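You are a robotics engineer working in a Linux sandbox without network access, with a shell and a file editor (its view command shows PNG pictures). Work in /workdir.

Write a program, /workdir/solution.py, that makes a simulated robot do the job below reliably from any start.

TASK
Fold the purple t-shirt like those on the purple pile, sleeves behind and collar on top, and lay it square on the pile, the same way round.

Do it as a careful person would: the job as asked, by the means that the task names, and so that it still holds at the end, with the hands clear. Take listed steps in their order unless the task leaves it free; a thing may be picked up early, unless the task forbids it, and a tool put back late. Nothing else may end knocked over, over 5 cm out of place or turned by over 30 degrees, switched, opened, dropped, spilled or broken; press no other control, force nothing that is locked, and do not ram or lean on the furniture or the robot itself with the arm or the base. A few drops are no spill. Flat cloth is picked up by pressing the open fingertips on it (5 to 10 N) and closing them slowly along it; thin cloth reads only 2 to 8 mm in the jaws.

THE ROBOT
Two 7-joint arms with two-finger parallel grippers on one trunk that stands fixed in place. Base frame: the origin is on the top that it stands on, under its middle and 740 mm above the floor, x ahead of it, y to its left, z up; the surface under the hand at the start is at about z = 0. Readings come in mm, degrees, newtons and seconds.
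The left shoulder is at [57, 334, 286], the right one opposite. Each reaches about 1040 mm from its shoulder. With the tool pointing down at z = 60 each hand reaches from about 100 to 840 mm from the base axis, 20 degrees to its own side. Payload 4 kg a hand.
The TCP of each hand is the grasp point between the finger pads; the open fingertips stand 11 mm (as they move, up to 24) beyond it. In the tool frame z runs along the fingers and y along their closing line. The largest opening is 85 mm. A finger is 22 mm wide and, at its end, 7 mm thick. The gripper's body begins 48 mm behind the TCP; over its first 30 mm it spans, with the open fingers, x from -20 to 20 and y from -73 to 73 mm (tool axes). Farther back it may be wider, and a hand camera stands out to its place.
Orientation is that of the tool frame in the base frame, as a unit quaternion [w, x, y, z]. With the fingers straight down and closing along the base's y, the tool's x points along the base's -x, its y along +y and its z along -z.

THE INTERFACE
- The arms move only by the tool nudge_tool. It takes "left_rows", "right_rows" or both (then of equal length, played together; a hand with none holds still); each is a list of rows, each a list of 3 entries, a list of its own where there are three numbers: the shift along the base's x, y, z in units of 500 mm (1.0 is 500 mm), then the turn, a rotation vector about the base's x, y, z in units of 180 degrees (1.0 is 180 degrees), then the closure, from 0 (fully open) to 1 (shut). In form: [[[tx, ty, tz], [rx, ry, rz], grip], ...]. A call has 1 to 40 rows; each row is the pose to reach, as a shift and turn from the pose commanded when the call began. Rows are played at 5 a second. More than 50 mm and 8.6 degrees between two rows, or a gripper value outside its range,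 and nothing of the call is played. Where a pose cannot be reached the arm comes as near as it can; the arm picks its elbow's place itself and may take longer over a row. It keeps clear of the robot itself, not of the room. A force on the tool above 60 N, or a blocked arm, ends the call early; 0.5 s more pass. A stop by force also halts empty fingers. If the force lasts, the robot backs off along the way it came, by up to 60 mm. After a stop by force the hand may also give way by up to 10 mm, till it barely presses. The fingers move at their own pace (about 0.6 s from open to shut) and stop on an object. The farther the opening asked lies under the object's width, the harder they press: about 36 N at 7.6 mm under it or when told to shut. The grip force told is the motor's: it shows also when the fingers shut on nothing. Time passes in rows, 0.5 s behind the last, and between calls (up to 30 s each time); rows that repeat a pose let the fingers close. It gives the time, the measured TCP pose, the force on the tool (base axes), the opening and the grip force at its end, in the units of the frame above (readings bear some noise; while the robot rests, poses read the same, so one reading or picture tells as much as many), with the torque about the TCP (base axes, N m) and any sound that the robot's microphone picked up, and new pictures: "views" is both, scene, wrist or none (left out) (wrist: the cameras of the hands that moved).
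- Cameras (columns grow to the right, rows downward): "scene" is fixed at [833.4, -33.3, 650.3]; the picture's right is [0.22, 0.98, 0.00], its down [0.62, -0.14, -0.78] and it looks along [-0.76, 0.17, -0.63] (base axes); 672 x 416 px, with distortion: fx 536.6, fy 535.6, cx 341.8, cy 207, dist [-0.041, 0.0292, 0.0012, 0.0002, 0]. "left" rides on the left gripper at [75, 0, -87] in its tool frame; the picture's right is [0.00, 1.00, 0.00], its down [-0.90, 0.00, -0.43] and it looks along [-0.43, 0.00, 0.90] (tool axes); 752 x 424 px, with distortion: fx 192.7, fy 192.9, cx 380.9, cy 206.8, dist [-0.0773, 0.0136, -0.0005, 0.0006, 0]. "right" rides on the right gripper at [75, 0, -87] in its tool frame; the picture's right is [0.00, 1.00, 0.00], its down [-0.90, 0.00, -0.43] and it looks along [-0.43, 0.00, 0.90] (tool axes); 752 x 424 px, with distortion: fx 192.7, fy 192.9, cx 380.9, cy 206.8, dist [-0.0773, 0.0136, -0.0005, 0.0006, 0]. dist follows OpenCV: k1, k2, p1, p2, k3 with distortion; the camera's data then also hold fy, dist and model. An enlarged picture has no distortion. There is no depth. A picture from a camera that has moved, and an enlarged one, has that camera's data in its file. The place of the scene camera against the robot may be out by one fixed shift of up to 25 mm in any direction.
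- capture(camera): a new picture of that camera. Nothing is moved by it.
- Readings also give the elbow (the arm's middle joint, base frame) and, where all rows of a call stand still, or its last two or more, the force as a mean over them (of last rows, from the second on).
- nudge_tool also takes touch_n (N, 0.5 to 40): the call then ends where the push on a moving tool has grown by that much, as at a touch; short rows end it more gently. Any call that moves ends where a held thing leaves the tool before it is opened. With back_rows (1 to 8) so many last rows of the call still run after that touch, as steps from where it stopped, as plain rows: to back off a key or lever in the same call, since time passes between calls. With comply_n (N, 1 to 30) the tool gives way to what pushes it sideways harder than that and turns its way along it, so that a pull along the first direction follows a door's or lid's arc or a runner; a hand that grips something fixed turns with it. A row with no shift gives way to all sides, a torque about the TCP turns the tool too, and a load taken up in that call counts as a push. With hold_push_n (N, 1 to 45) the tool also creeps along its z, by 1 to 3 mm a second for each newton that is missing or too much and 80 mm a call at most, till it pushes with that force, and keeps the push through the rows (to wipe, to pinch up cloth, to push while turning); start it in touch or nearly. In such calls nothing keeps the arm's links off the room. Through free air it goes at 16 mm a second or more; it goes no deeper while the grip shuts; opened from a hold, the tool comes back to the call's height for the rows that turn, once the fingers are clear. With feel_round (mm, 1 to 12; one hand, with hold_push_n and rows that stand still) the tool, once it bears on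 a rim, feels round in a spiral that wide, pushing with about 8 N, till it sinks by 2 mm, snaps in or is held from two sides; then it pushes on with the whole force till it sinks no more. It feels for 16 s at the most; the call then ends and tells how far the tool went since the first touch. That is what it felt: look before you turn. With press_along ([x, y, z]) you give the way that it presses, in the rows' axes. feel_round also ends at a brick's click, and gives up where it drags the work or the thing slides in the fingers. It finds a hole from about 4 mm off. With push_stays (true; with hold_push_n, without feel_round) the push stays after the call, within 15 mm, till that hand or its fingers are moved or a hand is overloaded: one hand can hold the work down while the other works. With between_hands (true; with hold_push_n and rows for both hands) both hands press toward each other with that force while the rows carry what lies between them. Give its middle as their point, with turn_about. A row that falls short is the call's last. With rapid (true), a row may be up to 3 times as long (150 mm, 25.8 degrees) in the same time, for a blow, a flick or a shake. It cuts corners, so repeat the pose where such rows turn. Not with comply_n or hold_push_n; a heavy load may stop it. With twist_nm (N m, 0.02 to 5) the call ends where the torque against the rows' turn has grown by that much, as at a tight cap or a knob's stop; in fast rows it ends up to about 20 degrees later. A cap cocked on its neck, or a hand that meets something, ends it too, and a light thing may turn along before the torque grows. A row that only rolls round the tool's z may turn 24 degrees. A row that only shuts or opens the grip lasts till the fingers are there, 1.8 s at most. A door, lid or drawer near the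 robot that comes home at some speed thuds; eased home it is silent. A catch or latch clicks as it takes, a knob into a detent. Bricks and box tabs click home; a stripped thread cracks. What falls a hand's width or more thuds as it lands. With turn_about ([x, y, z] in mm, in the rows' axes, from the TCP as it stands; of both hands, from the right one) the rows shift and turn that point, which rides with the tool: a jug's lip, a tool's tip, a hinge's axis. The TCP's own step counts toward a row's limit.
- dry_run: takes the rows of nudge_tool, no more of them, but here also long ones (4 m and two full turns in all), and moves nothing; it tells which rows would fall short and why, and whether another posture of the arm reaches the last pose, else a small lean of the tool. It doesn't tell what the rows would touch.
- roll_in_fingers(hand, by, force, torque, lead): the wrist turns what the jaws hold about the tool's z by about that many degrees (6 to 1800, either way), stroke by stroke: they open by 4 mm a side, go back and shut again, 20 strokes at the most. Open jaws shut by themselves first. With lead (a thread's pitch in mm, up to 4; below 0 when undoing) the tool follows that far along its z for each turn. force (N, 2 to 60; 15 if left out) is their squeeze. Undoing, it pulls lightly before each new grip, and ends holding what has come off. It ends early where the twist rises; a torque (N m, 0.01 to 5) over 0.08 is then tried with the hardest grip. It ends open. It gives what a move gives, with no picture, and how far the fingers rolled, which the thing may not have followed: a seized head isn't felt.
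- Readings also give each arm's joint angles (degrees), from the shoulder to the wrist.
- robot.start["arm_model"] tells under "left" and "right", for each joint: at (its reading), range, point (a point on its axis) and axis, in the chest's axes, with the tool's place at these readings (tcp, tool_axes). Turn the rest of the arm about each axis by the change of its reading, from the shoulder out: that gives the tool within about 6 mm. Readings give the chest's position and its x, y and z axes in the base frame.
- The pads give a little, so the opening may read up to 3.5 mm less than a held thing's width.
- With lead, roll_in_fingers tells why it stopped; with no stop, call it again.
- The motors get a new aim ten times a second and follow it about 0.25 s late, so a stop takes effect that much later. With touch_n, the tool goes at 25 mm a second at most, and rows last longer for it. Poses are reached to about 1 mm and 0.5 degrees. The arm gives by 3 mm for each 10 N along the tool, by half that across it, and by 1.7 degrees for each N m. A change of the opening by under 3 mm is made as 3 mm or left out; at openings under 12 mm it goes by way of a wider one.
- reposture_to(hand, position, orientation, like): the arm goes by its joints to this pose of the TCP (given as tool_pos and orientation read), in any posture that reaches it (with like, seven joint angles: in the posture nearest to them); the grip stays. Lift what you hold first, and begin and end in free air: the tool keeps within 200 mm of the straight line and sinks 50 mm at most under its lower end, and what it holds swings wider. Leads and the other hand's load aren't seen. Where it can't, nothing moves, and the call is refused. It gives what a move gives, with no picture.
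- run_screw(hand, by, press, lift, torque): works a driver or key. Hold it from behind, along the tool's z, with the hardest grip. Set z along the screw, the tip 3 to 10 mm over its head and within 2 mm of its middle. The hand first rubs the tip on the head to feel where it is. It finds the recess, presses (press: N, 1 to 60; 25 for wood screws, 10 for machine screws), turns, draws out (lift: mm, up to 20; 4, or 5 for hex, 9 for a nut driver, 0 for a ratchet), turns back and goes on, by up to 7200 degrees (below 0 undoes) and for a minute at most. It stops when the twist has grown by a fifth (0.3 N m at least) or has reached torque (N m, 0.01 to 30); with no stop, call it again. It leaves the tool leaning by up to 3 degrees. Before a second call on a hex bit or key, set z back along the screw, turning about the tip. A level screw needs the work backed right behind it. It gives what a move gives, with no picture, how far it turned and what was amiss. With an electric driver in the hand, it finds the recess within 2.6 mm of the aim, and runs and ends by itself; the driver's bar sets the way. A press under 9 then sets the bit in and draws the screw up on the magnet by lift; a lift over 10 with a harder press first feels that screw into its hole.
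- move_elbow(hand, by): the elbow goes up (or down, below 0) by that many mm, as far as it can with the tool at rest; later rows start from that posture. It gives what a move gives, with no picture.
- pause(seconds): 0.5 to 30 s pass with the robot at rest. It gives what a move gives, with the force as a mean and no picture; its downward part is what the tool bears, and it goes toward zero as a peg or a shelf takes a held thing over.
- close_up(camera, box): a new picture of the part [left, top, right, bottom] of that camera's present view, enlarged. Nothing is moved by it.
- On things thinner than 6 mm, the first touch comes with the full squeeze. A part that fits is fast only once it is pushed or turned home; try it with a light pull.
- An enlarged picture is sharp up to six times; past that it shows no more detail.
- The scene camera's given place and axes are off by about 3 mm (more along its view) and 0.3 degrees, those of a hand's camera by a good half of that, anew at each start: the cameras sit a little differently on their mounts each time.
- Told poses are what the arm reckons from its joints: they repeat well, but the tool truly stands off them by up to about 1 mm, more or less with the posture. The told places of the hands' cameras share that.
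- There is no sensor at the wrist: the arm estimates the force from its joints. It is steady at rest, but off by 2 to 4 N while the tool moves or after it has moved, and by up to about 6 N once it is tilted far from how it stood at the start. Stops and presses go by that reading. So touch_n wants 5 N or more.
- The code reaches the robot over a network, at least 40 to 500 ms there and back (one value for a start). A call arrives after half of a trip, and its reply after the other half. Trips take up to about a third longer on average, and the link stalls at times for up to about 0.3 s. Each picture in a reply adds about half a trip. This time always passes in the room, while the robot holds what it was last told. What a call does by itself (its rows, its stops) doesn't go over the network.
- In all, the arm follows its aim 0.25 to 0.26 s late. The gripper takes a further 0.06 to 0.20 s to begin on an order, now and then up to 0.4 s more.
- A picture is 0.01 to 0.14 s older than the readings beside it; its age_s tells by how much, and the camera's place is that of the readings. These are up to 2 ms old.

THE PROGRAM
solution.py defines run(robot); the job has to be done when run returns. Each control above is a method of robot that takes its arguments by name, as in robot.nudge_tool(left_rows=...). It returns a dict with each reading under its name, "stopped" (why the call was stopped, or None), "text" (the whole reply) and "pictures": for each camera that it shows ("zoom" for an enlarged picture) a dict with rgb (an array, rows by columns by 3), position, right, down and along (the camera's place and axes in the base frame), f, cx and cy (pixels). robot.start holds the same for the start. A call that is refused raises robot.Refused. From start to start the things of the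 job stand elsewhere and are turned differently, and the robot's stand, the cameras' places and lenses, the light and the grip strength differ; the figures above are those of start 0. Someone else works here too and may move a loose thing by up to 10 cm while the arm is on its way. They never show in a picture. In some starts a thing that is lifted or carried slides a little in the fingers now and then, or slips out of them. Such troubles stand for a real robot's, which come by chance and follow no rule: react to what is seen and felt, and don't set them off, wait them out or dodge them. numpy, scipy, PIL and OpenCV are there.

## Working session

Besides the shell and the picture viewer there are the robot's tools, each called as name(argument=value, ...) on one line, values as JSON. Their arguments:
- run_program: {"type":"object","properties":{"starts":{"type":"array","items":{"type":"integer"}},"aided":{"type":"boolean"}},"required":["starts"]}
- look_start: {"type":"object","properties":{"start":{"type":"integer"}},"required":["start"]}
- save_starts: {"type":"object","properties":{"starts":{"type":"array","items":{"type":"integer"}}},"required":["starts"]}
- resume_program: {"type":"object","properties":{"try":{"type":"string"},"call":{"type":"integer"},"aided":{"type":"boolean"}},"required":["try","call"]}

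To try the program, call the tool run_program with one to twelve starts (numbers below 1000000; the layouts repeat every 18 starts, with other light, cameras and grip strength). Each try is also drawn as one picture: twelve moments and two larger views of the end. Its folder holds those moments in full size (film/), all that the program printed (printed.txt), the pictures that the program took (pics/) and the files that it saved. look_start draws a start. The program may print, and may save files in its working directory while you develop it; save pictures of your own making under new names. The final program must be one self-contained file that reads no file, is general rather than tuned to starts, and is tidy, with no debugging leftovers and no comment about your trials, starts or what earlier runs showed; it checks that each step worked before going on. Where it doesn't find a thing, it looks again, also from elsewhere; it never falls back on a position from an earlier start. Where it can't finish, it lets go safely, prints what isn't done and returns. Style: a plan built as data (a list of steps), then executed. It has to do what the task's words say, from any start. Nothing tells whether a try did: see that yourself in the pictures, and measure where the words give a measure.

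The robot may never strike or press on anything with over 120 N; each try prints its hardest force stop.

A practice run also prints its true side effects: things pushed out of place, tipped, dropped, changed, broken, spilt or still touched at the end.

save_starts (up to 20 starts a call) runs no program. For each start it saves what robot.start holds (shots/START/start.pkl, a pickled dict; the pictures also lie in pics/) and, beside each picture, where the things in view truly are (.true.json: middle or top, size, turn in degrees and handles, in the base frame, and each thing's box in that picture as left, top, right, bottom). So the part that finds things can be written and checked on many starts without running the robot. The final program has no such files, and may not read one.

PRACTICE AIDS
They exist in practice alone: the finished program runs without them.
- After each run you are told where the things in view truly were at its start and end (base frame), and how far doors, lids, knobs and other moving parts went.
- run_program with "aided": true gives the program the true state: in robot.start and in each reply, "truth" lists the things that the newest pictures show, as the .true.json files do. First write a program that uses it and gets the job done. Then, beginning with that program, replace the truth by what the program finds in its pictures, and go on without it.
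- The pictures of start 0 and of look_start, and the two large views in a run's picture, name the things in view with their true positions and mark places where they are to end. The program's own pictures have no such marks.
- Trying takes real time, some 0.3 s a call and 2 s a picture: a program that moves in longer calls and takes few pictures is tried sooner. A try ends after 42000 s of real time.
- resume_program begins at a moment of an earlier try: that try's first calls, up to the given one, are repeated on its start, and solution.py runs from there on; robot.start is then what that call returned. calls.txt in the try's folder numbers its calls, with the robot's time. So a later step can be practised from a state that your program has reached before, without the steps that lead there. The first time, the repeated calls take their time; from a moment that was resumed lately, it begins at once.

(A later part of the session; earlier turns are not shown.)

View /workdir/tmp/scenes0.png

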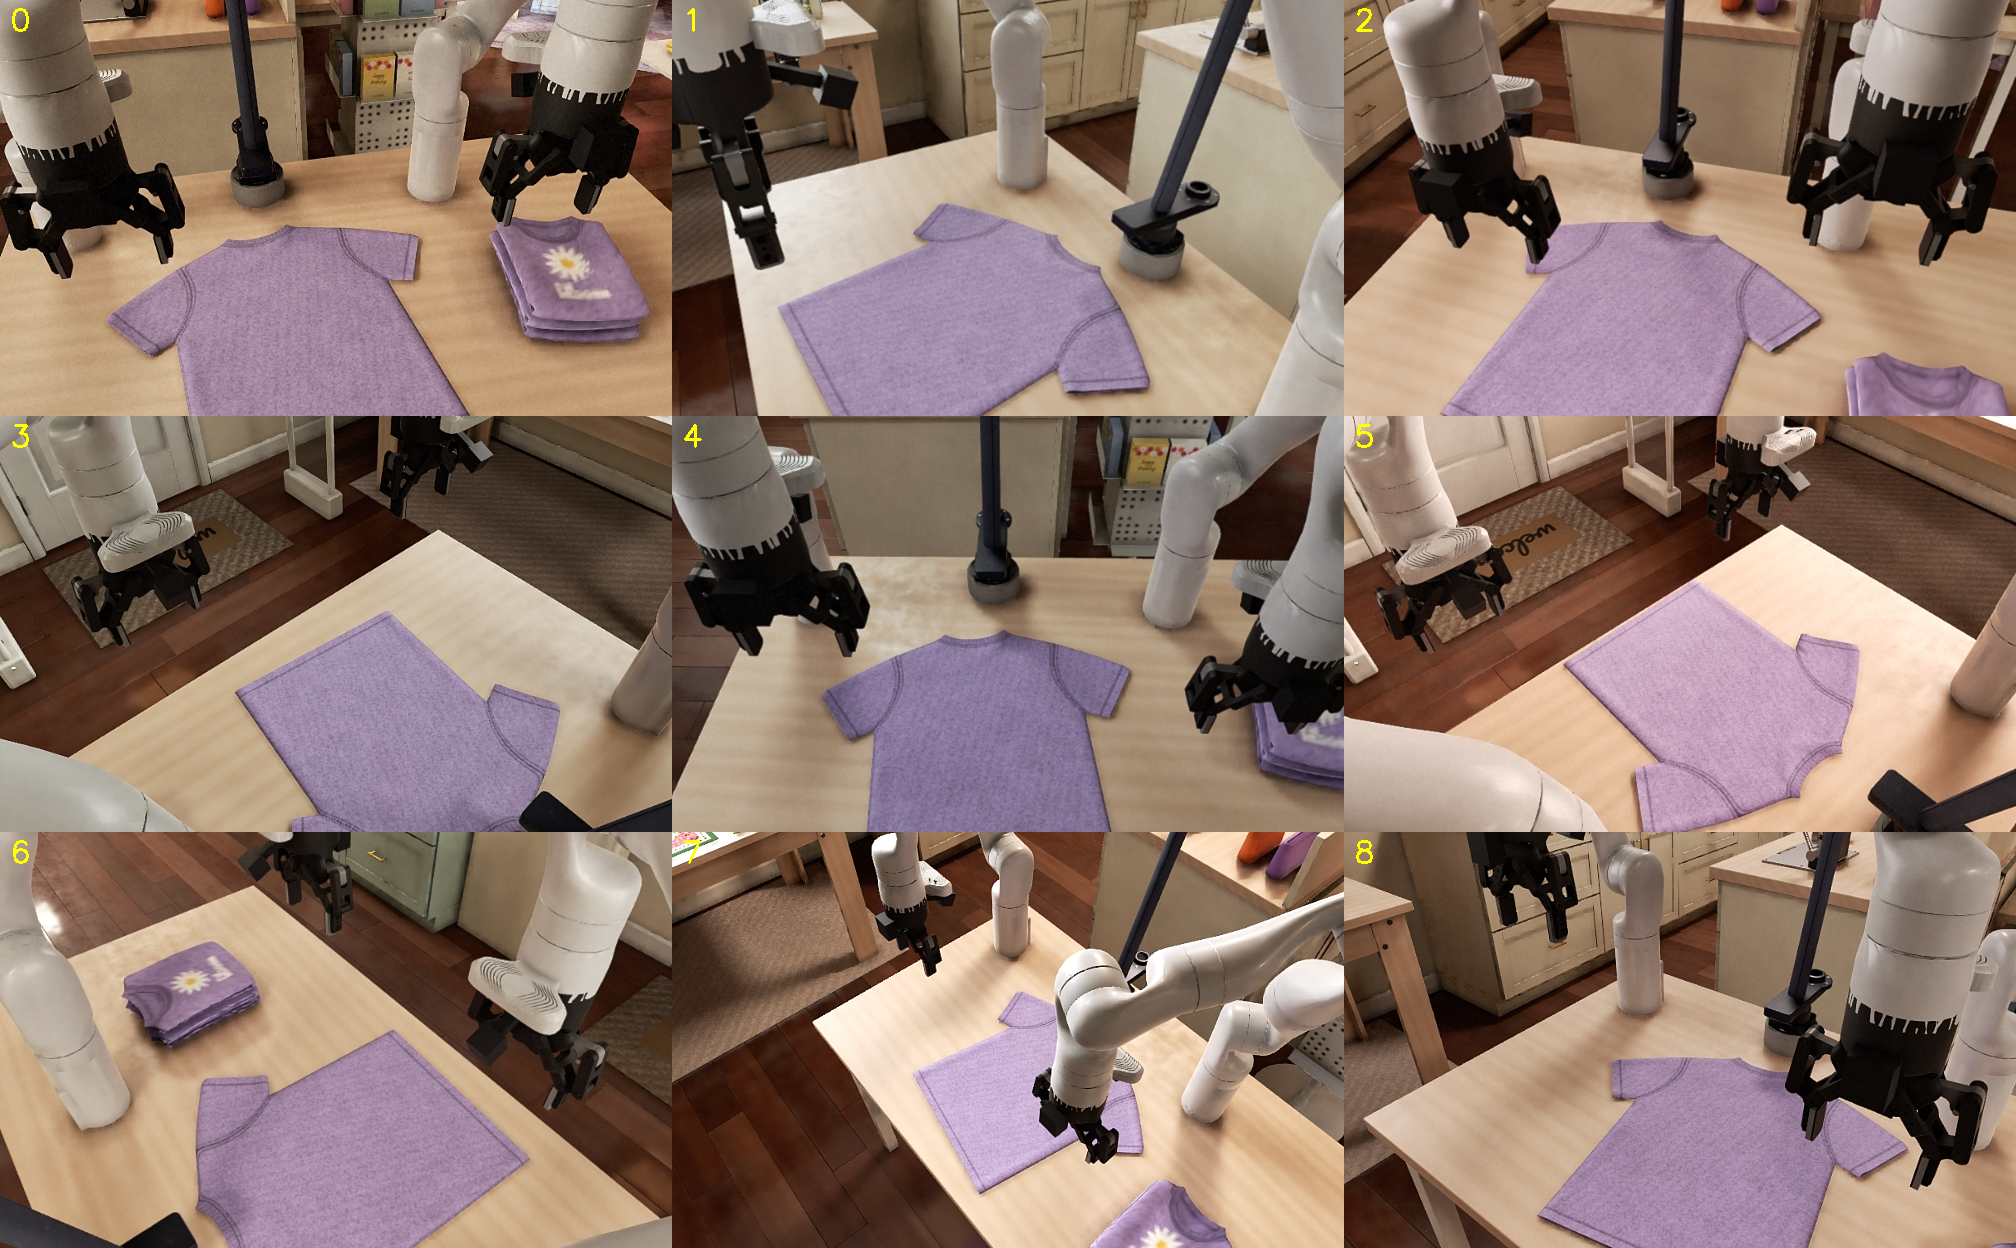

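View /workdir/tmp/scenes1.png

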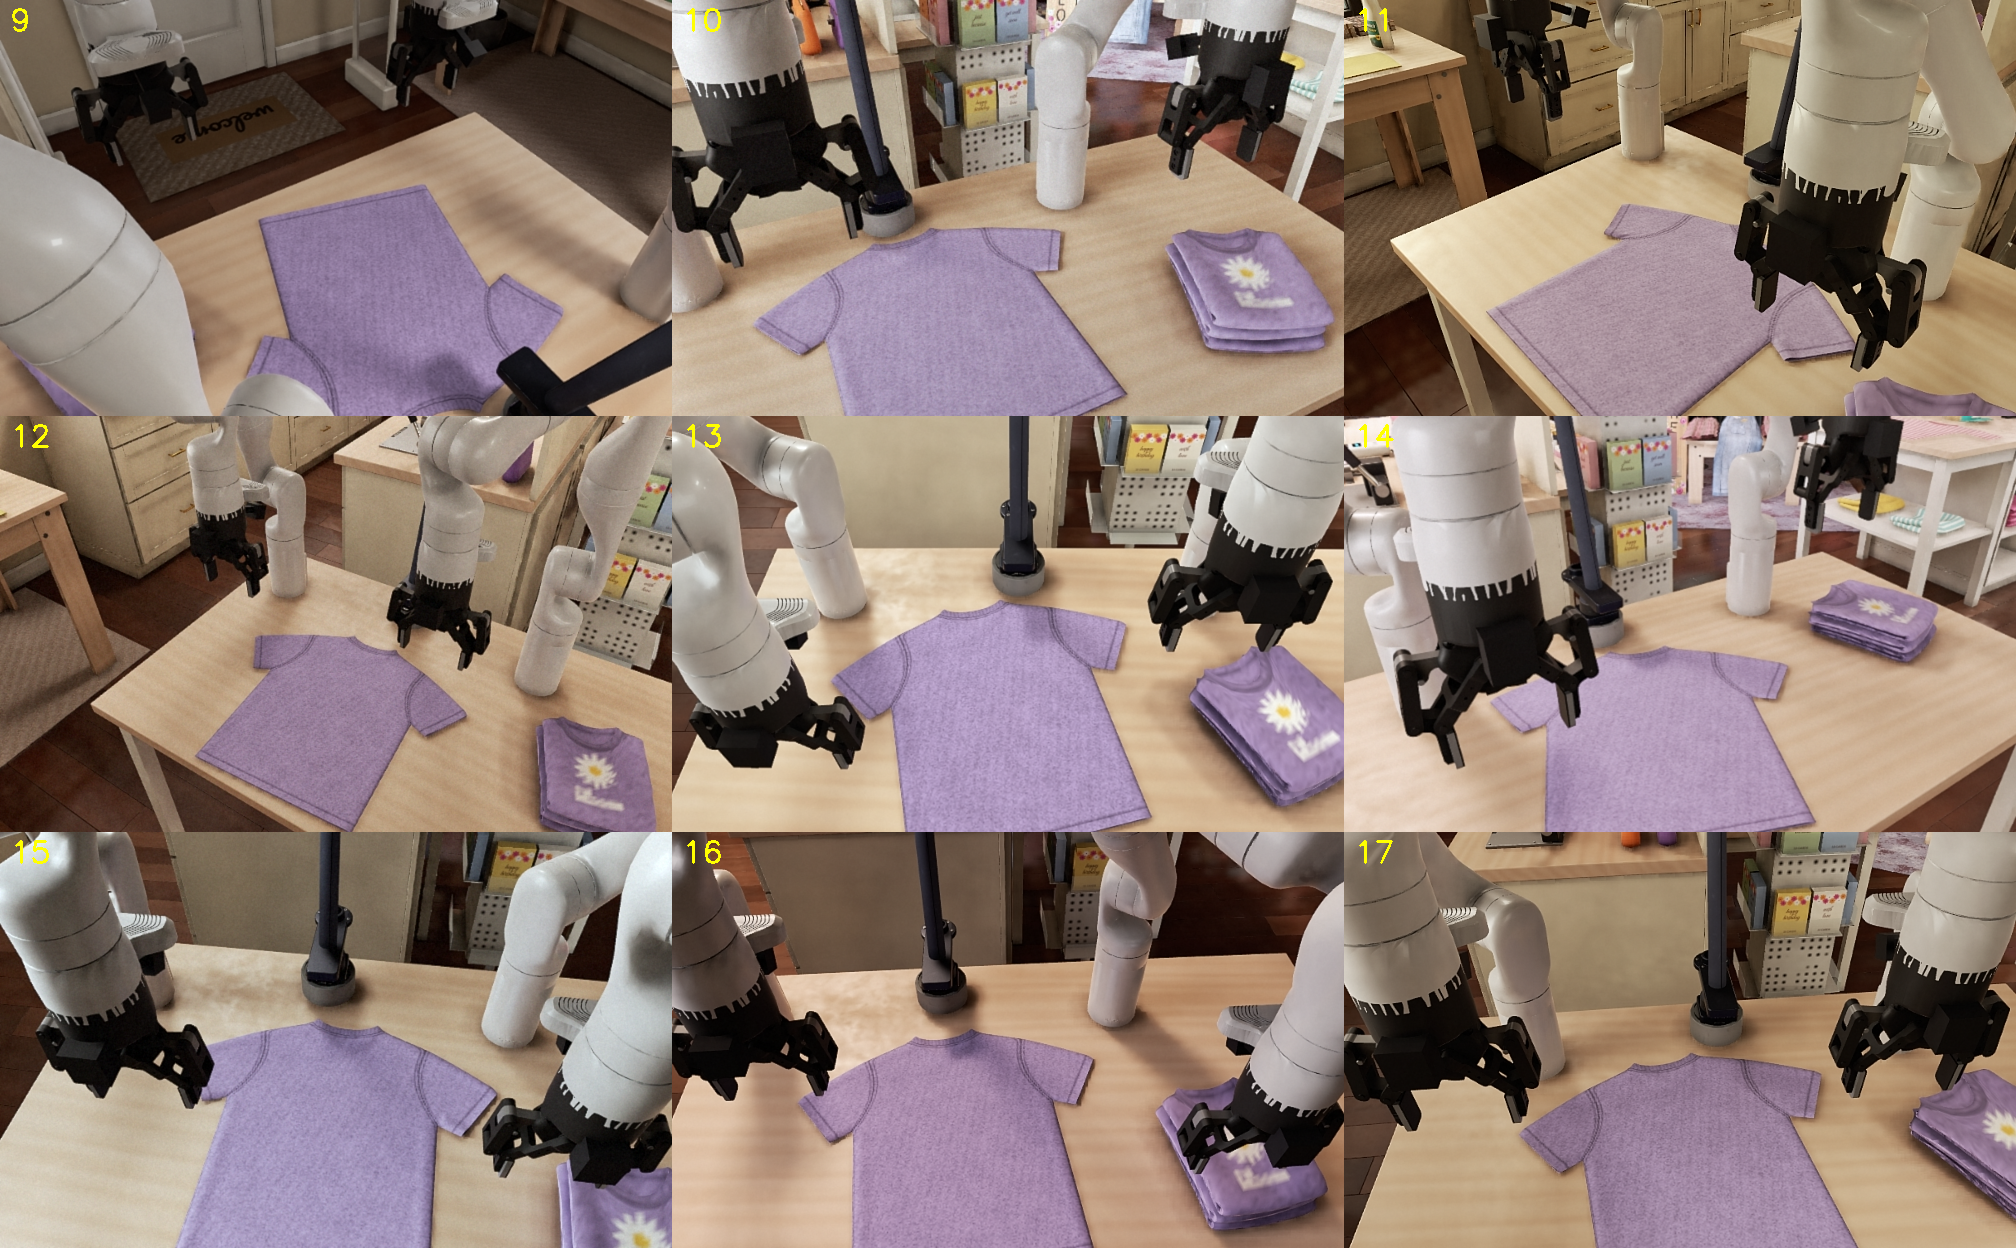

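```bash
cd /workdir; cat > tmp/util.py <<'E'
import pickle, json, numpy as np, cv2
def load(i): return pickle.load(open(f'/workdir/shots/{i}/start.pkl','rb'))
def truth(i):
    out={}
    for c in ('scene','left','right'):
        for t in json.load(open(f'/workdir/shots/{i}/pics/000_{c}.true.json'))['things']:
            out[(t['name'],t['centre'][2] if 'folded' in t['name'] else 0)]=t
    return out
def project(p,P):
    P=np.asarray(P,float); d=P-np.asarray(p['position'])
    z=d@np.asarray(p['along']); zz=np.maximum(z,1e-3)
    x=d@np.asarray(p['right'])/zz; y=d@np.asarray(p['down'])/zz
    k=p.get('dist'); r2=x*x+y*y
    if k is not None:
        k1,k2,p1,p2,k3=k
        g=1+k1*r2+k2*r2**2+k3*r2**3
        x,y=x*g+2*p1*x*y+p2*(r2+2*x*x), y*g+p1*(r2+2*y*y)+2*p2*x*y
    u=p['f']*x+p['cx']; v=p.get('fy',p['f'])*y+p['cy']
    bad=(z<1)|(r2>9)
    return np.where(bad,-1e4,u),np.where(bad,-1e4,v)
def ortho(p,z=0,x0=-100,x1=750,y0=-550,y1=750,s=1.0):
    xs=np.arange(x1,x0,-s); ys=np.arange(y1,y0,-s)
    X,Y=np.meshgrid(xs,ys,indexing='ij')
    u,v=project(p,np.stack([X,Y,np.full_like(X,z,dtype=float)],-1))
    return cv2.remap(p['rgb'],u.astype('f4'),v.astype('f4'),cv2.INTER_CUBIC)
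def loadpic(path):
    p=json.load(open(path[:-4]+'.json')); p['rgb']=cv2.imread(path)[:,:,::-1].copy(); return p
E
python3 -c "
import sys; sys.path.insert(0,'tmp')
from util import *
for i in range(18):
    s=load(i); print(i,s['left_tool_pos'],s['right_tool_pos'],s['pictures']['scene']['position'],[(p['f'],p['rgb'].shape[:2]) for p in s['pictures'].values()], s['chest position'])
    print('    ',s['left_joint angles'],s['right_joint angles'], [ (t['centre'],t['yaw']) for k,t in truth(i).items() if k[1]==52])
s=load(12); a=ortho(s['pictures']['scene'],2)
t=truth(12)[('purple t-shirt',0)]
for c in t['corners']+[t['neck'],t['centre']]: cv2.circle(a,(int(750-c[1]),int(750-c[0])),3,(255,0,0),-1)
cv2.imwrite('tmp/o.png',a[:,:,::-1])
"

```

```text
0 [470.3, 272.8, 289.1] [432.2, -158.7, 271.3] [833.4 -33.3 650.3] [(536.6, (416, 672)), (192.7, (424, 752)), (192.7, (424, 752))] [0.1, -0.1, 285.8]
     [-36.1, 30.6, -69.6, 90.0, 29.0, 79.7, 143.7] [-6.7, 21.3, -43.4, 93.4, 15.2, 71.4, 140.3] [([346.0, 442.0, 52.0], 79.0)]
1 [537.0, 84.2, 319.7] [453.2, -299.0, 311.4] [513.5 487.7 589.4] [(536.6, (416, 672)), (192.7, (424, 752)), (192.7, (424, 752))] [-0.0, -0.1, 285.7]
     [12.5, 35.0, -30.3, 59.8, 16.8, 89.1, 141.6] [-45.7, 36.4, -86.7, 90.2, 36.3, 88.0, 138.3] [([350.0, 389.0, 52.0], 106.0)]
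2 [445.0, 311.1, 335.5] [456.7, -51.4, 251.9] [791.8 240.  666.3] [(536.6, (416, 672)), (192.7, (424, 752)), (192.7, (424, 752))] [-0.1, 0.1, 285.9]
     [-35.4, 16.2, -50.4, 88.4, 12.6, 81.2, 164.2] [21.8, 28.2, -20.9, 81.7, 10.2, 72.0, 136.4] [([442.0, 449.0, 52.0], 93.0)]
3 [486.5, 241.5, 289.7] [432.4, -156.1, 303.6] [  1.  360.6 764.3] [(536.6, (416, 672)), (192.7, (424, 752)), (192.7, (424, 752))] [0.2, -0.1, 285.9]
     [-30.4, 35.9, -73.2, 85.8, 34.3, 83.7, 136.5] [-6.6, 19.9, -43.9, 88.8, 14.0, 76.9, 141.3] [([373.0, 491.0, 52.0], 78.0)]
4 [459.8, 290.4, 255.9] [431.6, -160.4, 341.7] [748.7  61.4 751.9] [(536.6, (416, 672)), (192.7, (424, 752)), (192.7, (424, 752))] [0.2, 0.2, 285.9]
     [-38.1, 28.8, -65.1, 96.6, 27.3, 72.4, 147.1] [-7.6, 18.3, -44.6, 83.6, 12.8, 83.2, 142.9] [([298.0, 510.0, 52.0], 79.0)]
5 [524.1, 312.8, 274.2] [445.2, -115.0, 264.2] [6.000e-01 4.199e+02 7.738e+02] [(536.6, (416, 672)), (192.7, (424, 752)), (192.7, (424, 752))] [-0.0, 0.0, 285.9]
     [-35.0, 37.6, -66.7, 82.5, 34.4, 82.0, 148.1] [5.7, 24.0, -34.1, 88.8, 13.9, 71.5, 138.1] [([313.0, 453.0, 52.0], 57.0)]
6 [413.1, 200.8, 299.1] [434.6, -150.9, 273.2] [  56.4 -314.1  739.6] [(536.6, (416, 672)), (192.7, (424, 752)), (192.7, (424, 752))] [-0.1, 0.1, 286.0]
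     [-8.1, 13.2, -34.9, 95.6, 7.9, 73.6, 151.7] [-2.5, 20.8, -38.8, 92.4, 13.6, 71.5, 141.3] [([290.0, 455.0, 52.0], 90.0)]
7 [462.6, 285.6, 325.2] [426.9, -171.2, 321.7] [ 758.9  492.9 1070.4] [(536.6, (416, 672)), (192.7, (424, 752)), (192.7, (424, 752))] [-0.1, -0.1, 285.8]
     [-37.4, 25.0, -65.6, 86.5, 22.8, 83.1, 151.1] [-9.7, 17.6, -44.5, 88.2, 12.4, 79.3, 144.2] [([377.0, 477.0, 52.0], 87.0)]
8 [465.2, 281.9, 258.7] [429.0, -166.4, 339.9] [806.9 361.6 598.6] [(536.6, (416, 672)), (192.7, (424, 752)), (192.7, (424, 752))] [0.1, 0.4, 285.7]
     [-35.0, 28.0, -62.0, 95.3, 25.8, 72.3, 147.8] [-8.8, 17.8, -44.9, 84.6, 12.5, 82.8, 143.7] [([358.0, 525.0, 52.0], 111.0)]
9 [463.1, 285.0, 305.6] [439.7, -134.1, 253.6] [-101.3  364.4  733.1] [(536.6, (416, 672)), (192.7, (424, 752)), (192.7, (424, 752))] [-0.0, -0.0, 285.8]
     [-38.3, 27.3, -68.1, 89.3, 25.6, 80.7, 148.2] [1.2, 23.3, -37.1, 92.6, 14.8, 69.0, 138.7] [([412.0, 443.0, 52.0], 110.0)]
10 [458.6, 292.6, 302.6] [438.4, -137.2, 318.0] [ 836.5 -123.5  605.3] [(536.6, (416, 672)), (192.7, (424, 752)), (192.7, (424, 752))] [0.1, 0.2, 285.8]
     [-40.9, 27.8, -70.6, 90.5, 26.6, 80.6, 147.7] [-1.9, 20.9, -41.5, 84.3, 13.9, 80.0, 140.0] [([422.0, 451.0, 52.0], 68.0)]
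11 [500.6, 377.6, 257.7] [449.9, -95.1, 301.0] [801.3 507.1 590.3] [(536.6, (416, 672)), (192.7, (424, 752)), (192.7, (424, 752))] [-0.0, -0.0, 285.8]
     [38.0, 34.3, 73.1, 91.7, -33.3, 79.1, -141.1] [9.7, 24.0, -32.5, 81.2, 12.9, 78.4, 137.5] [([387.0, 498.0, 52.0], 120.0)]
12 [411.8, 204.3, 311.4] [430.2, -161.4, 310.2] [982.9 376.9 864.1] [(536.6, (416, 672)), (192.7, (424, 752)), (192.7, (424, 752))] [0.0, -0.1, 285.9]
     [-7.1, 11.9, -32.6, 94.4, 6.6, 75.6, 153.5] [-7.6, 19.0, -44.0, 88.7, 13.4, 77.7, 142.3] [([273.0, 484.0, 52.0], 105.0)]
13 [418.0, 190.6, 335.0] [494.5, -224.7, 237.3] [735.4 -11.7 746.3] [(536.6, (416, 672)), (192.7, (424, 752)), (192.7, (424, 752))] [-0.2, 0.1, 285.8]
     [-5.6, 13.0, -33.8, 89.0, 7.3, 80.4, 151.2] [-22.8, 34.2, -59.0, 90.4, 30.3, 72.7, 138.9] [([325.0, 389.0, 52.0], 117.0)]
14 [430.7, 162.7, 339.6] [510.9, -280.7, 258.6] [ 865.3 -344.9  562.8] [(536.6, (416, 672)), (192.7, (424, 752)), (192.7, (424, 752))] [0.1, -0.1, 285.9]
     [-2.8, 16.5, -36.4, 84.5, 9.8, 82.2, 146.1] [-28.6, 32.8, -57.0, 86.7, 28.0, 75.6, 148.8] []
15 [461.9, 286.0, 250.5] [445.4, -113.1, 284.4] [704.8 120.  739.9] [(536.6, (416, 672)), (192.7, (424, 752)), (192.7, (424, 752))] [-0.1, 0.0, 285.9]
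     [-40.3, 35.6, -75.3, 96.6, 35.5, 76.1, 138.5] [5.8, 23.3, -34.6, 85.8, 13.4, 75.1, 138.4] [([435.0, 459.0, 52.0], 83.0)]
16 [522.5, 347.4, 252.4] [440.1, -132.8, 314.2] [768.2  84.9 776. ] [(536.6, (416, 672)), (192.7, (424, 752)), (192.7, (424, 752))] [-0.1, -0.1, 285.9]
     [37.8, 34.9, 67.4, 88.4, -32.6, 78.6, -147.6] [1.3, 20.6, -37.4, 84.4, 12.6, 79.2, 140.8] [([389.0, 459.0, 52.0], 99.0)]
17 [448.0, 105.3, 304.8] [454.4, -298.6, 315.2] [ 790.9 -138.4  689.4] [(536.6, (416, 672)), (192.7, (424, 752)), (192.7, (424, 752))] [-0.0, -0.0, 285.9]
     [8.4, 22.9, -32.3, 81.9, 12.3, 78.7, 138.9] [-45.5, 35.8, -86.3, 89.5, 35.8, 88.2, 138.9] [([327.0, 382.0, 52.0], 118.0)]
```

View /workdir/tmp/o.png

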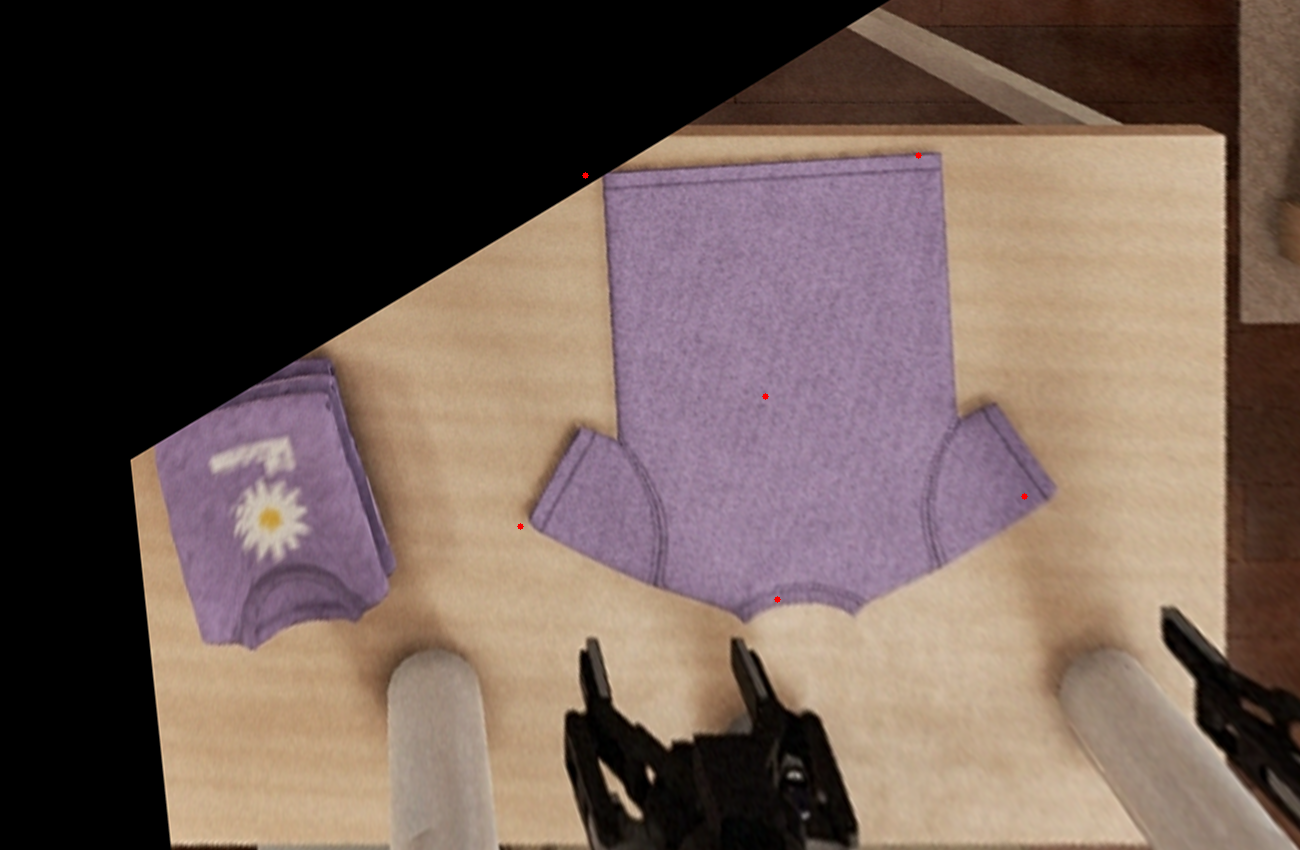

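```bash
cd /workdir; mkdir -p exp; cat > exp/lib.py <<'E'
import numpy as np, cv2, time, pickle
from scipy.spatial.transform import Rotation as Rot, Slerp
HANDS=('left','right')
def quat2rot(q): return Rot.from_quat([q[1],q[2],q[3],q[0]])
def rot2quat(R):
    q=R.as_quat(); return [float(q[3]),float(q[0]),float(q[1]),float(q[2])]
DOWN=Rot.from_euler('y',180,degrees=True)
def rz(a): return Rot.from_euler('z',a,degrees=True)
def rv(axis,a):
    axis=np.asarray(axis,float); return Rot.from_rotvec(axis/np.linalg.norm(axis)*np.radians(a))
def ori(yaw=0,lean_dir=0,lean=0):
    "lean: fingers point toward azimuth lean_dir by lean degrees"
    ax=[np.sin(np.radians(lean_dir)),-np.cos(np.radians(lean_dir)),0]
    return rv(ax,lean)*rz(yaw)*DOWN
def V(*a): return np.array(a,float)
class Rig:
    def __init__(s,robot):
        s.r=robot; s.last=robot.start; s.cmd={}; s.grip={}
        for h in HANDS:
            s.sync(h); s.grip[h]=float(np.clip(1-s.last[h+'_opening']/85,0,1))
            if s.last[h+'_grasp_force']>5: s.grip[h]=1.0
    def sync(s,h): s.cmd[h]=s.pose(h)
    def pose(s,h): return np.array(s.last[h+'_tool_pos'],float),quat2rot(s.last[h+'_orientation'])
    def show(s,tag,hands=HANDS):
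        r=s.last
        print(f"[{r['clock']:.1f}] {tag} stop={r['stopped']}")
        for h in hands: print(f"     {h} p={r[h+'_tool_pos']} cmd={np.round(s.cmd[h][0],1)} F={r[h+'_wrist_force']} open={r[h+'_opening']} gf={r[h+'_grasp_force']} q={r[h+'_joint angles']}")
    def play(s,paths,tag='',views='none',**kw):
        "paths: hand -> list of (p,R,grip), one for each row"
        n=len(next(iter(paths.values())))
        for a in range(0,n,40):
            args={}
            for h,pa in paths.items():
                p0,R0=s.cmd[h]
                args[h+'_rows']=[[list(map(float,(p-p0)/500)),list(map(float,(R*R0.inv()).as_rotvec()/np.pi)),float(g)] for p,R,g in pa[a:a+40]]
            if a+40>=n and views!='none': args['views']=views
            s.last=s.r.nudge_tool(**args,**kw)
            for h,pa in paths.items():
                p,R,g=pa[a:a+40][-1]; s.cmd[h]=(p,R); s.grip[h]=g
                if s.last['stopped'] or 'hold_push_n' in kw: s.sync(h)
            if s.last['stopped']: break
        s.show(tag,list(paths))
        return s.last
    def go(s,tag='',step=40,astep=8,gstep=1.0,hold=0,views='none',opts={},**way):
        "way: hand -> list of waypoints (p,R,grip) (None keeps)"
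        way={h:(w if isinstance(w,list) else [w]) for h,w in way.items()}
        cur={h:(*s.cmd[h],s.grip[h]) for h in way}; paths={h:[] for h in way}
        for k in range(len(next(iter(way.values())))):
            nx={h:tuple(c if w is None else w for c,w in zip(cur[h],way[h][k])) for h in way}
            n=max(int(np.ceil(max(np.linalg.norm(nx[h][0]-cur[h][0])/step,np.degrees((nx[h][1]*cur[h][1].inv()).magnitude())/astep,abs(nx[h][2]-cur[h][2])/gstep,1e-6))) for h in way)
            for h in way:
                rvv=(nx[h][1]*cur[h][1].inv()).as_rotvec()
                for i in range(1,n+1):
                    t=i/n; paths[h].append((cur[h][0]+t*(np.asarray(nx[h][0])-cur[h][0]),Rot.from_rotvec(rvv*t)*cur[h][1],cur[h][2]+t*(nx[h][2]-cur[h][2])))
            cur=nx
        for h in way: paths[h]+= [paths[h][-1]]*hold
        return s.play(paths,tag,views,**opts)
    def cap(s,cam): return s.r.capture(camera=cam)['pictures'][cam]
    def zoom(s,cam,box): return s.r.close_up(camera=cam,box=[int(b) for b in box])['pictures']['zoom']
    def zoom_at(s,cam,P,half):
        pic=s.r.start['pictures'][cam] if cam=='scene' and 'scene' in s.r.start.get('pictures',{}) else s.cap(cam)
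        u,v=project(pic,P); H,W=pic['rgb'].shape[:2]
        hw=half*W/H
        u=np.clip(u,hw,W-hw); v=np.clip(v,half,H-half)
        return s.zoom(cam,[u-hw,v-half,u+hw,v+half])
def project(p,P):
    P=np.asarray(P,float); d=P-np.asarray(p['position'])
    z=d@np.asarray(p['along']); zz=np.maximum(z,1e-3)
    x=d@np.asarray(p['right'])/zz; y=d@np.asarray(p['down'])/zz
    k=p.get('dist'); r2=x*x+y*y
    if k is not None:
        k1,k2,p1,p2,k3=k
        g=1+k1*r2+k2*r2**2+k3*r2**3
        x,y=x*g+2*p1*x*y+p2*(r2+2*x*x), y*g+p1*(r2+2*y*y)+2*p2*x*y
    return p['f']*x+p['cx'], p.get('fy',p['f'])*y+p['cy']
def shirt_frame(truth):
    t=[x for x in truth if x['name']=='purple t-shirt'][0]
    c=np.array(t['own_corners'])[:,:2]; hem=(c[0]+c[1])/2; v=(c[0]-c[1]); v/=np.linalg.norm(v); u=np.array([v[1],-v[0]])
    yaw=np.degrees(np.arctan2(u[1],u[0]))
    def S(a,b,z=0):
        "a: from the hem toward the collar, b: to the left"
        return np.array([*(hem-a*u+b*v),z])
    return S,yaw
E
cat > exp/e1.py <<'E'
def run(robot):
    t0=time.time()
    g=Rig(robot)
    print(robot.start['truth'])
    tr=robot.start['truth']; tr=tr['things'] if isinstance(tr,dict) else tr
    S,yaw=shirt_frame(tr)
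    g.go('look',left=(V(300,450,220),ori(0),0),right=(V(300,-100,400),ori(0,180,15),0),views='both')
    g.zoom('left',[250,60,560,260])
    # pinch the right hem corner
    R=ori(yaw)
    g.go('above',left=(V(300,330,300),ori(0),0),right=[(S(30,-145,100),R,0.5),(S(30,-145,40),R,0.5)],views='wrist')
    r=g.go('touch',step=5,right=(S(30,-145,5),R,0.5),opts=dict(touch_n=6),views='wrist')
    print(r['text'])
    r=g.go('close',gstep=0.06,hold=2,right=(None,None,1.0),opts=dict(hold_push_n=7),views='both')
    print(r['text'])
    g.zoom('right',[280,170,480,290])
    p=g.cmd['right'][0]
    r=g.go('lift',step=20,right=(p+V(-10,20,80),None,None),views='both')
    print(r['text'])
    g.zoom('right',[280,170,480,290])
    r=g.go('lift',step=20,right=(p+V(-80,80,200),None,None),views='both')
    print(r['text'])
    r=g.go('over',step=20,right=(p+V(-150,150,20),None,None),views='both')
    r=g.go('open',right=(None,None,0.5),hold=3)
    r=g.go('up',right=(p+V(-150,100,250),None,None),views='both')
    print(r['text']); print(r.get('truth'))
    print(time.time()-t0)
E
cat exp/lib.py exp/e1.py > solution.py
```

```text
(no output)
```

run_program(starts=[12], aided=true)

```text
start 12: the program ran to its end; ended at 31 s after 12 calls; force stops 0; side effects: none; picture: runs/002_start12/film.png
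truly, at the start (base frame, mm): purple t-shirt middle [354.0, -15.0, 2.0], its own corners (two of the hem, then the upper outer ends) [[575.0, 165.0, 2.0], [595.0, -168.0, 2.0], [254.0, -274.0, 3.0], [224.0, 230.0, 3.0]], the middle of its top edge [151.0, -27.0, 2.0], 100% lying open; folded purple t-shirt middle [273.0, 484.0, 52.0], turned 105.0 degrees; folded purple t-shirt middle [268.0, 476.0, 31.0], turned 106.0 degrees; folded purple t-shirt middle [272.0, 481.0, 10.0], turned 104.0 degrees
truly, at the end (base frame, mm): purple t-shirt middle [349.0, -6.0, 7.0], its own corners (two of the hem, then the upper outer ends) [[586.0, 108.0, 2.0], [441.0, 2.0, 16.0], [307.0, -243.0, 1.0], [241.0, 226.0, 2.0]], the middle of its top edge [160.0, -29.0, 2.0], 78% lying open; folded purple t-shirt middle [273.0, 484.0, 52.0], turned 105.0 degrees; folded purple t-shirt middle [268.0, 476.0, 31.0], turned 106.0 degrees; folded purple t-shirt middle [272.0, 481.0, 10.0], turned 104.0 degrees
l_pos: [483.7, -67.9, 223.1]
right_orientation: [0.001, -0.029, 1.0, 0.001]
right_wrist_force: [-1.9, -0.5, -0.6]
right_ft_torque: [0.11, -0.37, -0.1]
right_opening: 3.9
right_grasp_force: 3.9
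right_joint angles: [8.0, 35.4, -40.5, 81.9, 23.4, 71.1, 132.7]
right_elbow: [298.9, -303.1, 631.1]
right joints allow a turn about the tool's z of: [360.0, -70.0]
chest position: [0.0, -0.1, 285.9]
chest axes: [[1.0, 0.0, 0.0], [0.0, 1.0, 0.0], [0.0, 0.0, 1.0]]
[27.1] over stop=None
     right p=[413.6, 1.5, 43.0] cmd=[414.2   3.3  46.5] F=[0.9, -0.9, 0.6] open=3.9 gf=2.8 q=[23.2, 47.7, -32.1, 97.1, 33.7, 45.1, 112.1]
[29.0] open stop=None
     right p=[413.7, 1.4, 43.1] cmd=[414.2   3.3  46.5] F=[0.8, -0.7, 0.5] open=42.9 gf=0.1 q=[23.2, 47.7, -32.1, 97.2, 33.7, 45.0, 112.1]
[30.9] up stop=None
     right p=[413.8, -48.2, 273.4] cmd=[414.2 -46.7 276.5] F=[-0.4, 0.8, 0.2] open=42.9 gf=0.0 q=[10.5, 27.1, -43.2, 85.4, 18.8, 74.8, 128.0]
clock: 30.9
left_tool_pos: [299.9, 329.9, 299.7]
left_orientation: [0.001, 0.001, 1.0, 0.0]
left_wrist_force: [-1.0, 2.5, -1.2]
left_ft_torque: [-0.34, -0.04, -0.17]
left_opening: 85.2
left_grasp_force: 0.1
left_joint angles: [-92.1, 23.9, -116.3, 114.1, 21.8, 77.9, 148.9]
left_elbow: [40.0, 494.9, 673.0]
right_tool_pos: [413.8, -48.2, 273.4]
right_orientation: [0.001, -0.03, 1.0, 0.001]
right_wrist_force: [-0.4, 0.8, 0.2]
right_ft_torque: [-0.05, -0.01, -0.04]
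right_opening: 42.9
right_grasp_force: 0.0
right_joint angles: [10.5, 27.1, -43.2, 85.4, 18.8, 74.8, 128.0]
right_elbow: [246.0, -302.9, 662.2]
right joints allow a turn about the tool's z of: [330.0, -90.0]
chest position: [0.0, -0.1, 285.9]
chest axes: [[1.0, 0.0, 0.0], [0.0, 1.0, 0.0], [0.0, 0.0, 1.0]]
[{'name': 'purple t-shirt', 'centre': [349.0, -6.0, 7.0], 'corners': [[148.0, -85.0, 2.0], [319.0, -246.0, 2.0], [586.0, 108.0, 2.0], [251.0, 233.0, 3.0]], 'top_z': 48.0, 'own_corners': [[586.0, 108.0, 2.0], [441.0, 2.0, 16.0], [307.0, -243.0, 1.0], [241.0, 226.0, 2.0]], 'lies_open': 0.78, 'neck': [160.0, -29.0, 2.0]}, {'name': 'folded purple t-shirt', 'centre': [273.0, 484.0, 52.0], 'size': [189.0, 229.0, 21.0], 'yaw': 105.0, 'tilt': 0, 'foot_top_z': [42.0, 62.0]}, {'name': 'folded purple t-shirt', 'centre': [268.0, 476.0, 31.0], 'size': [189.0, 229.0, 21.0], 'yaw': 106.0, 'tilt': 0, 'foot_top_z': [18.0, 43.0]}, {'name': 'folded purple t-shirt', 'centre': [272.0, 481.0, 10.0], 'size': [189.0, 229.0, 21.0], 'yaw': 104.0, 'tilt': 0, 'foot_top_z': [-2.0, 22.0]}]
629.071248292923
```

```bash
cd /workdir; ls -R runs/002_start12; cat runs/002_start12/calls.txt; grep -v '^left\|^chest\|^right_\(ft\|elbow\|joint\|ori\)' runs/002_start12/printed.txt | cut -c1-220 | head -70
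```

```text
runs/002_start12:
calls.txt
film
film.png
pics
printed.txt
solution.py

runs/002_start12/film:
00_0s.png
01_3s.png
02_3s.png
03_11s.png
04_19s.png
05_21s.png
06_21s.png
07_24s.png
08_27s.png
09_31s.png
10_31s.png
11_31s.png

runs/002_start12/pics:
000_left.json
000_left.png
000_right.json
000_right.png
000_scene.json
000_scene.png
001_left.json
001_left.png
001_right.json
001_right.png
001_scene.json
001_scene.png
002_zoom.json
002_zoom.png
003_left.json
003_left.png
003_right.json
003_right.png
004_right.json
004_right.png
006_right.json
006_right.png
006_scene.json
006_scene.png
007_zoom.json
007_zoom.png
008_right.json
008_right.png
008_scene.json
008_scene.png
009_zoom.json
009_zoom.png
010_right.json
010_right.png
010_scene.json
010_scene.png
011_right.json
011_right.png
011_scene.json
011_scene.png
013_right.json
013_right.png
013_scene.json
013_scene.png
1 3.4 s nudge_tool
2 3.8 s close_up
3 6.8 s nudge_tool
4 11.0 s nudge_tool
5 19.5 s nudge_tool
6 19.7 s close_up
7 21.4 s nudge_tool
8 21.6 s close_up
9 24.1 s nudge_tool
10 27.1 s nudge_tool
11 29.0 s nudge_tool
12 30.9 s nudge_tool
[{'name': 'purple t-shirt', 'centre': [354.0, -15.0, 2.0], 'corners': [[224.0, 230.0, 3.0], [254.0, -274.0, 3.0], [595.0, -168.0, 2.0], [575.0, 165.0, 2.0]], 'top_z': 8.0, 'own_corners': [[575.0, 165.0, 2.0], [595.0, -16
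[3.4] look stop=None
     left p=[299.8, 450.0, 219.4] cmd=[300. 450. 220.] F=[-1.2, -0.5, -1.2] open=85.2 gf=0.1 q=[-99.4, 22.4, -91.0, 121.7, 25.4, 61.1, 175.5]
     right p=[299.7, -99.9, 400.1] cmd=[ 300. -100.  400.] F=[0.8, 0.1, 0.1] open=85.2 gf=0.1 q=[0.5, 16.0, -48.5, 78.1, 0.8, 101.0, 131.2]
[6.8] above stop=None
     left p=[300.0, 329.6, 299.8] cmd=[300. 330. 300.] F=[-1.0, 2.5, -1.0] open=85.2 gf=0.0 q=[-92.1, 23.8, -116.4, 114.1, 21.8, 77.9, 148.9]
     right p=[563.8, -148.5, 99.6] cmd=[ 563.7 -148.   100. ] F=[0.2, 0.2, -0.8] open=42.0 gf=0.0 q=[0.5, 47.7, -34.9, 83.4, 29.8, 58.3, 141.4]
[11.0] touch stop=stopped in row 17 (right hand): the force on the tool changed by as much as was asked; the commanded pose now lies on the row's line, as far along as the tool got
     right p=[563.9, -147.5, 24.7] cmd=[ 563.9 -147.5   24.7] F=[0.6, 0.6, 2.1] open=42.3 gf=0.1 q=[2.1, 54.0, -31.6, 86.2, 33.8, 49.5, 138.2]
clock: 11.0
right_tool_pos: [563.9, -147.5, 24.7]
right_wrist_force: [0.6, 0.6, 2.1]
right_opening: 42.3
right_grasp_force: 0.1
right joints allow a turn about the tool's z of: [360.0, -50.0]
stopped in row 17 (right hand): the force on the tool changed by as much as was asked; the commanded pose now lies on the row's line, as far along as the tool got
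[19.5] close stop=None
     right p=[564.2, -146.7, 26.5] cmd=[ 564.2 -146.7   26.5] F=[-1.5, 0.9, 6.6] open=4.5 gf=4.8 q=[2.0, 54.0, -31.8, 85.9, 33.6, 49.8, 138.2]
clock: 19.5
right_tool_pos: [564.2, -146.7, 26.5]
right_wrist_force: [-1.5, 0.9, 6.6]
right_mean force: [-1.41, 1.15, 7.17]
right_opening: 4.5
right_grasp_force: 4.8
right joints allow a turn about the tool's z of: [360.0, -50.0]
[21.4] lift stop=None
     right p=[553.6, -127.7, 103.1] cmd=[ 554.2 -126.7  106.5] F=[0.9, 1.6, -0.6] open=3.9 gf=3.4 q=[2.5, 47.3, -35.4, 83.7, 29.9, 58.6, 138.5]
clock: 21.4
right_tool_pos: [553.6, -127.7, 103.1]
right_wrist_force: [0.9, 1.6, -0.6]
right_opening: 3.9
right_grasp_force: 3.4
right joints allow a turn about the tool's z of: [360.0, -60.0]
[24.1] lift stop=None
     right p=[483.7, -67.9, 223.1] cmd=[484.2 -66.7 226.5] F=[-1.9, -0.5, -0.6] open=3.9 gf=3.9 q=[8.0, 35.4, -40.5, 81.9, 23.4, 71.1, 132.7]
clock: 24.1
right_tool_pos: [483.7, -67.9, 223.1]
right_wrist_force: [-1.9, -0.5, -0.6]
right_opening: 3.9
right_grasp_force: 3.9
right joints allow a turn about the tool's z of: [360.0, -70.0]
[27.1] over stop=None
     right p=[413.6, 1.5, 43.0] cmd=[414.2   3.3  46.5] F=[0.9, -0.9, 0.6] open=3.9 gf=2.8 q=[23.2, 47.7, -32.1, 97.1, 33.7, 45.1, 112.1]
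[29.0] open stop=None
     right p=[413.7, 1.4, 43.1] cmd=[414.2   3.3  46.5] F=[0.8, -0.7, 0.5] open=42.9 gf=0.1 q=[23.2, 47.7, -32.1, 97.2, 33.7, 45.0, 112.1]
[30.9] up stop=None
     right p=[413.8, -48.2, 273.4] cmd=[414.2 -46.7 276.5] F=[-0.4, 0.8, 0.2] open=42.9 gf=0.0 q=[10.5, 27.1, -43.2, 85.4, 18.8, 74.8, 128.0]
clock: 30.9
right_tool_pos: [413.8, -48.2, 273.4]
right_wrist_force: [-0.4, 0.8, 0.2]
right_opening: 42.9
right_grasp_force: 0.0
right joints allow a turn about the tool's z of: [330.0, -90.0]
[{'name': 'purple t-shirt', 'centre': [349.0, -6.0, 7.0], 'corners': [[148.0, -85.0, 2.0], [319.0, -246.0, 2.0], [586.0, 108.0, 2.0], [251.0, 233.0, 3.0]], 'top_z': 48.0, 'own_corners': [[586.0, 108.0, 2.0], [441.0, 2.0,
629.071248292923
```

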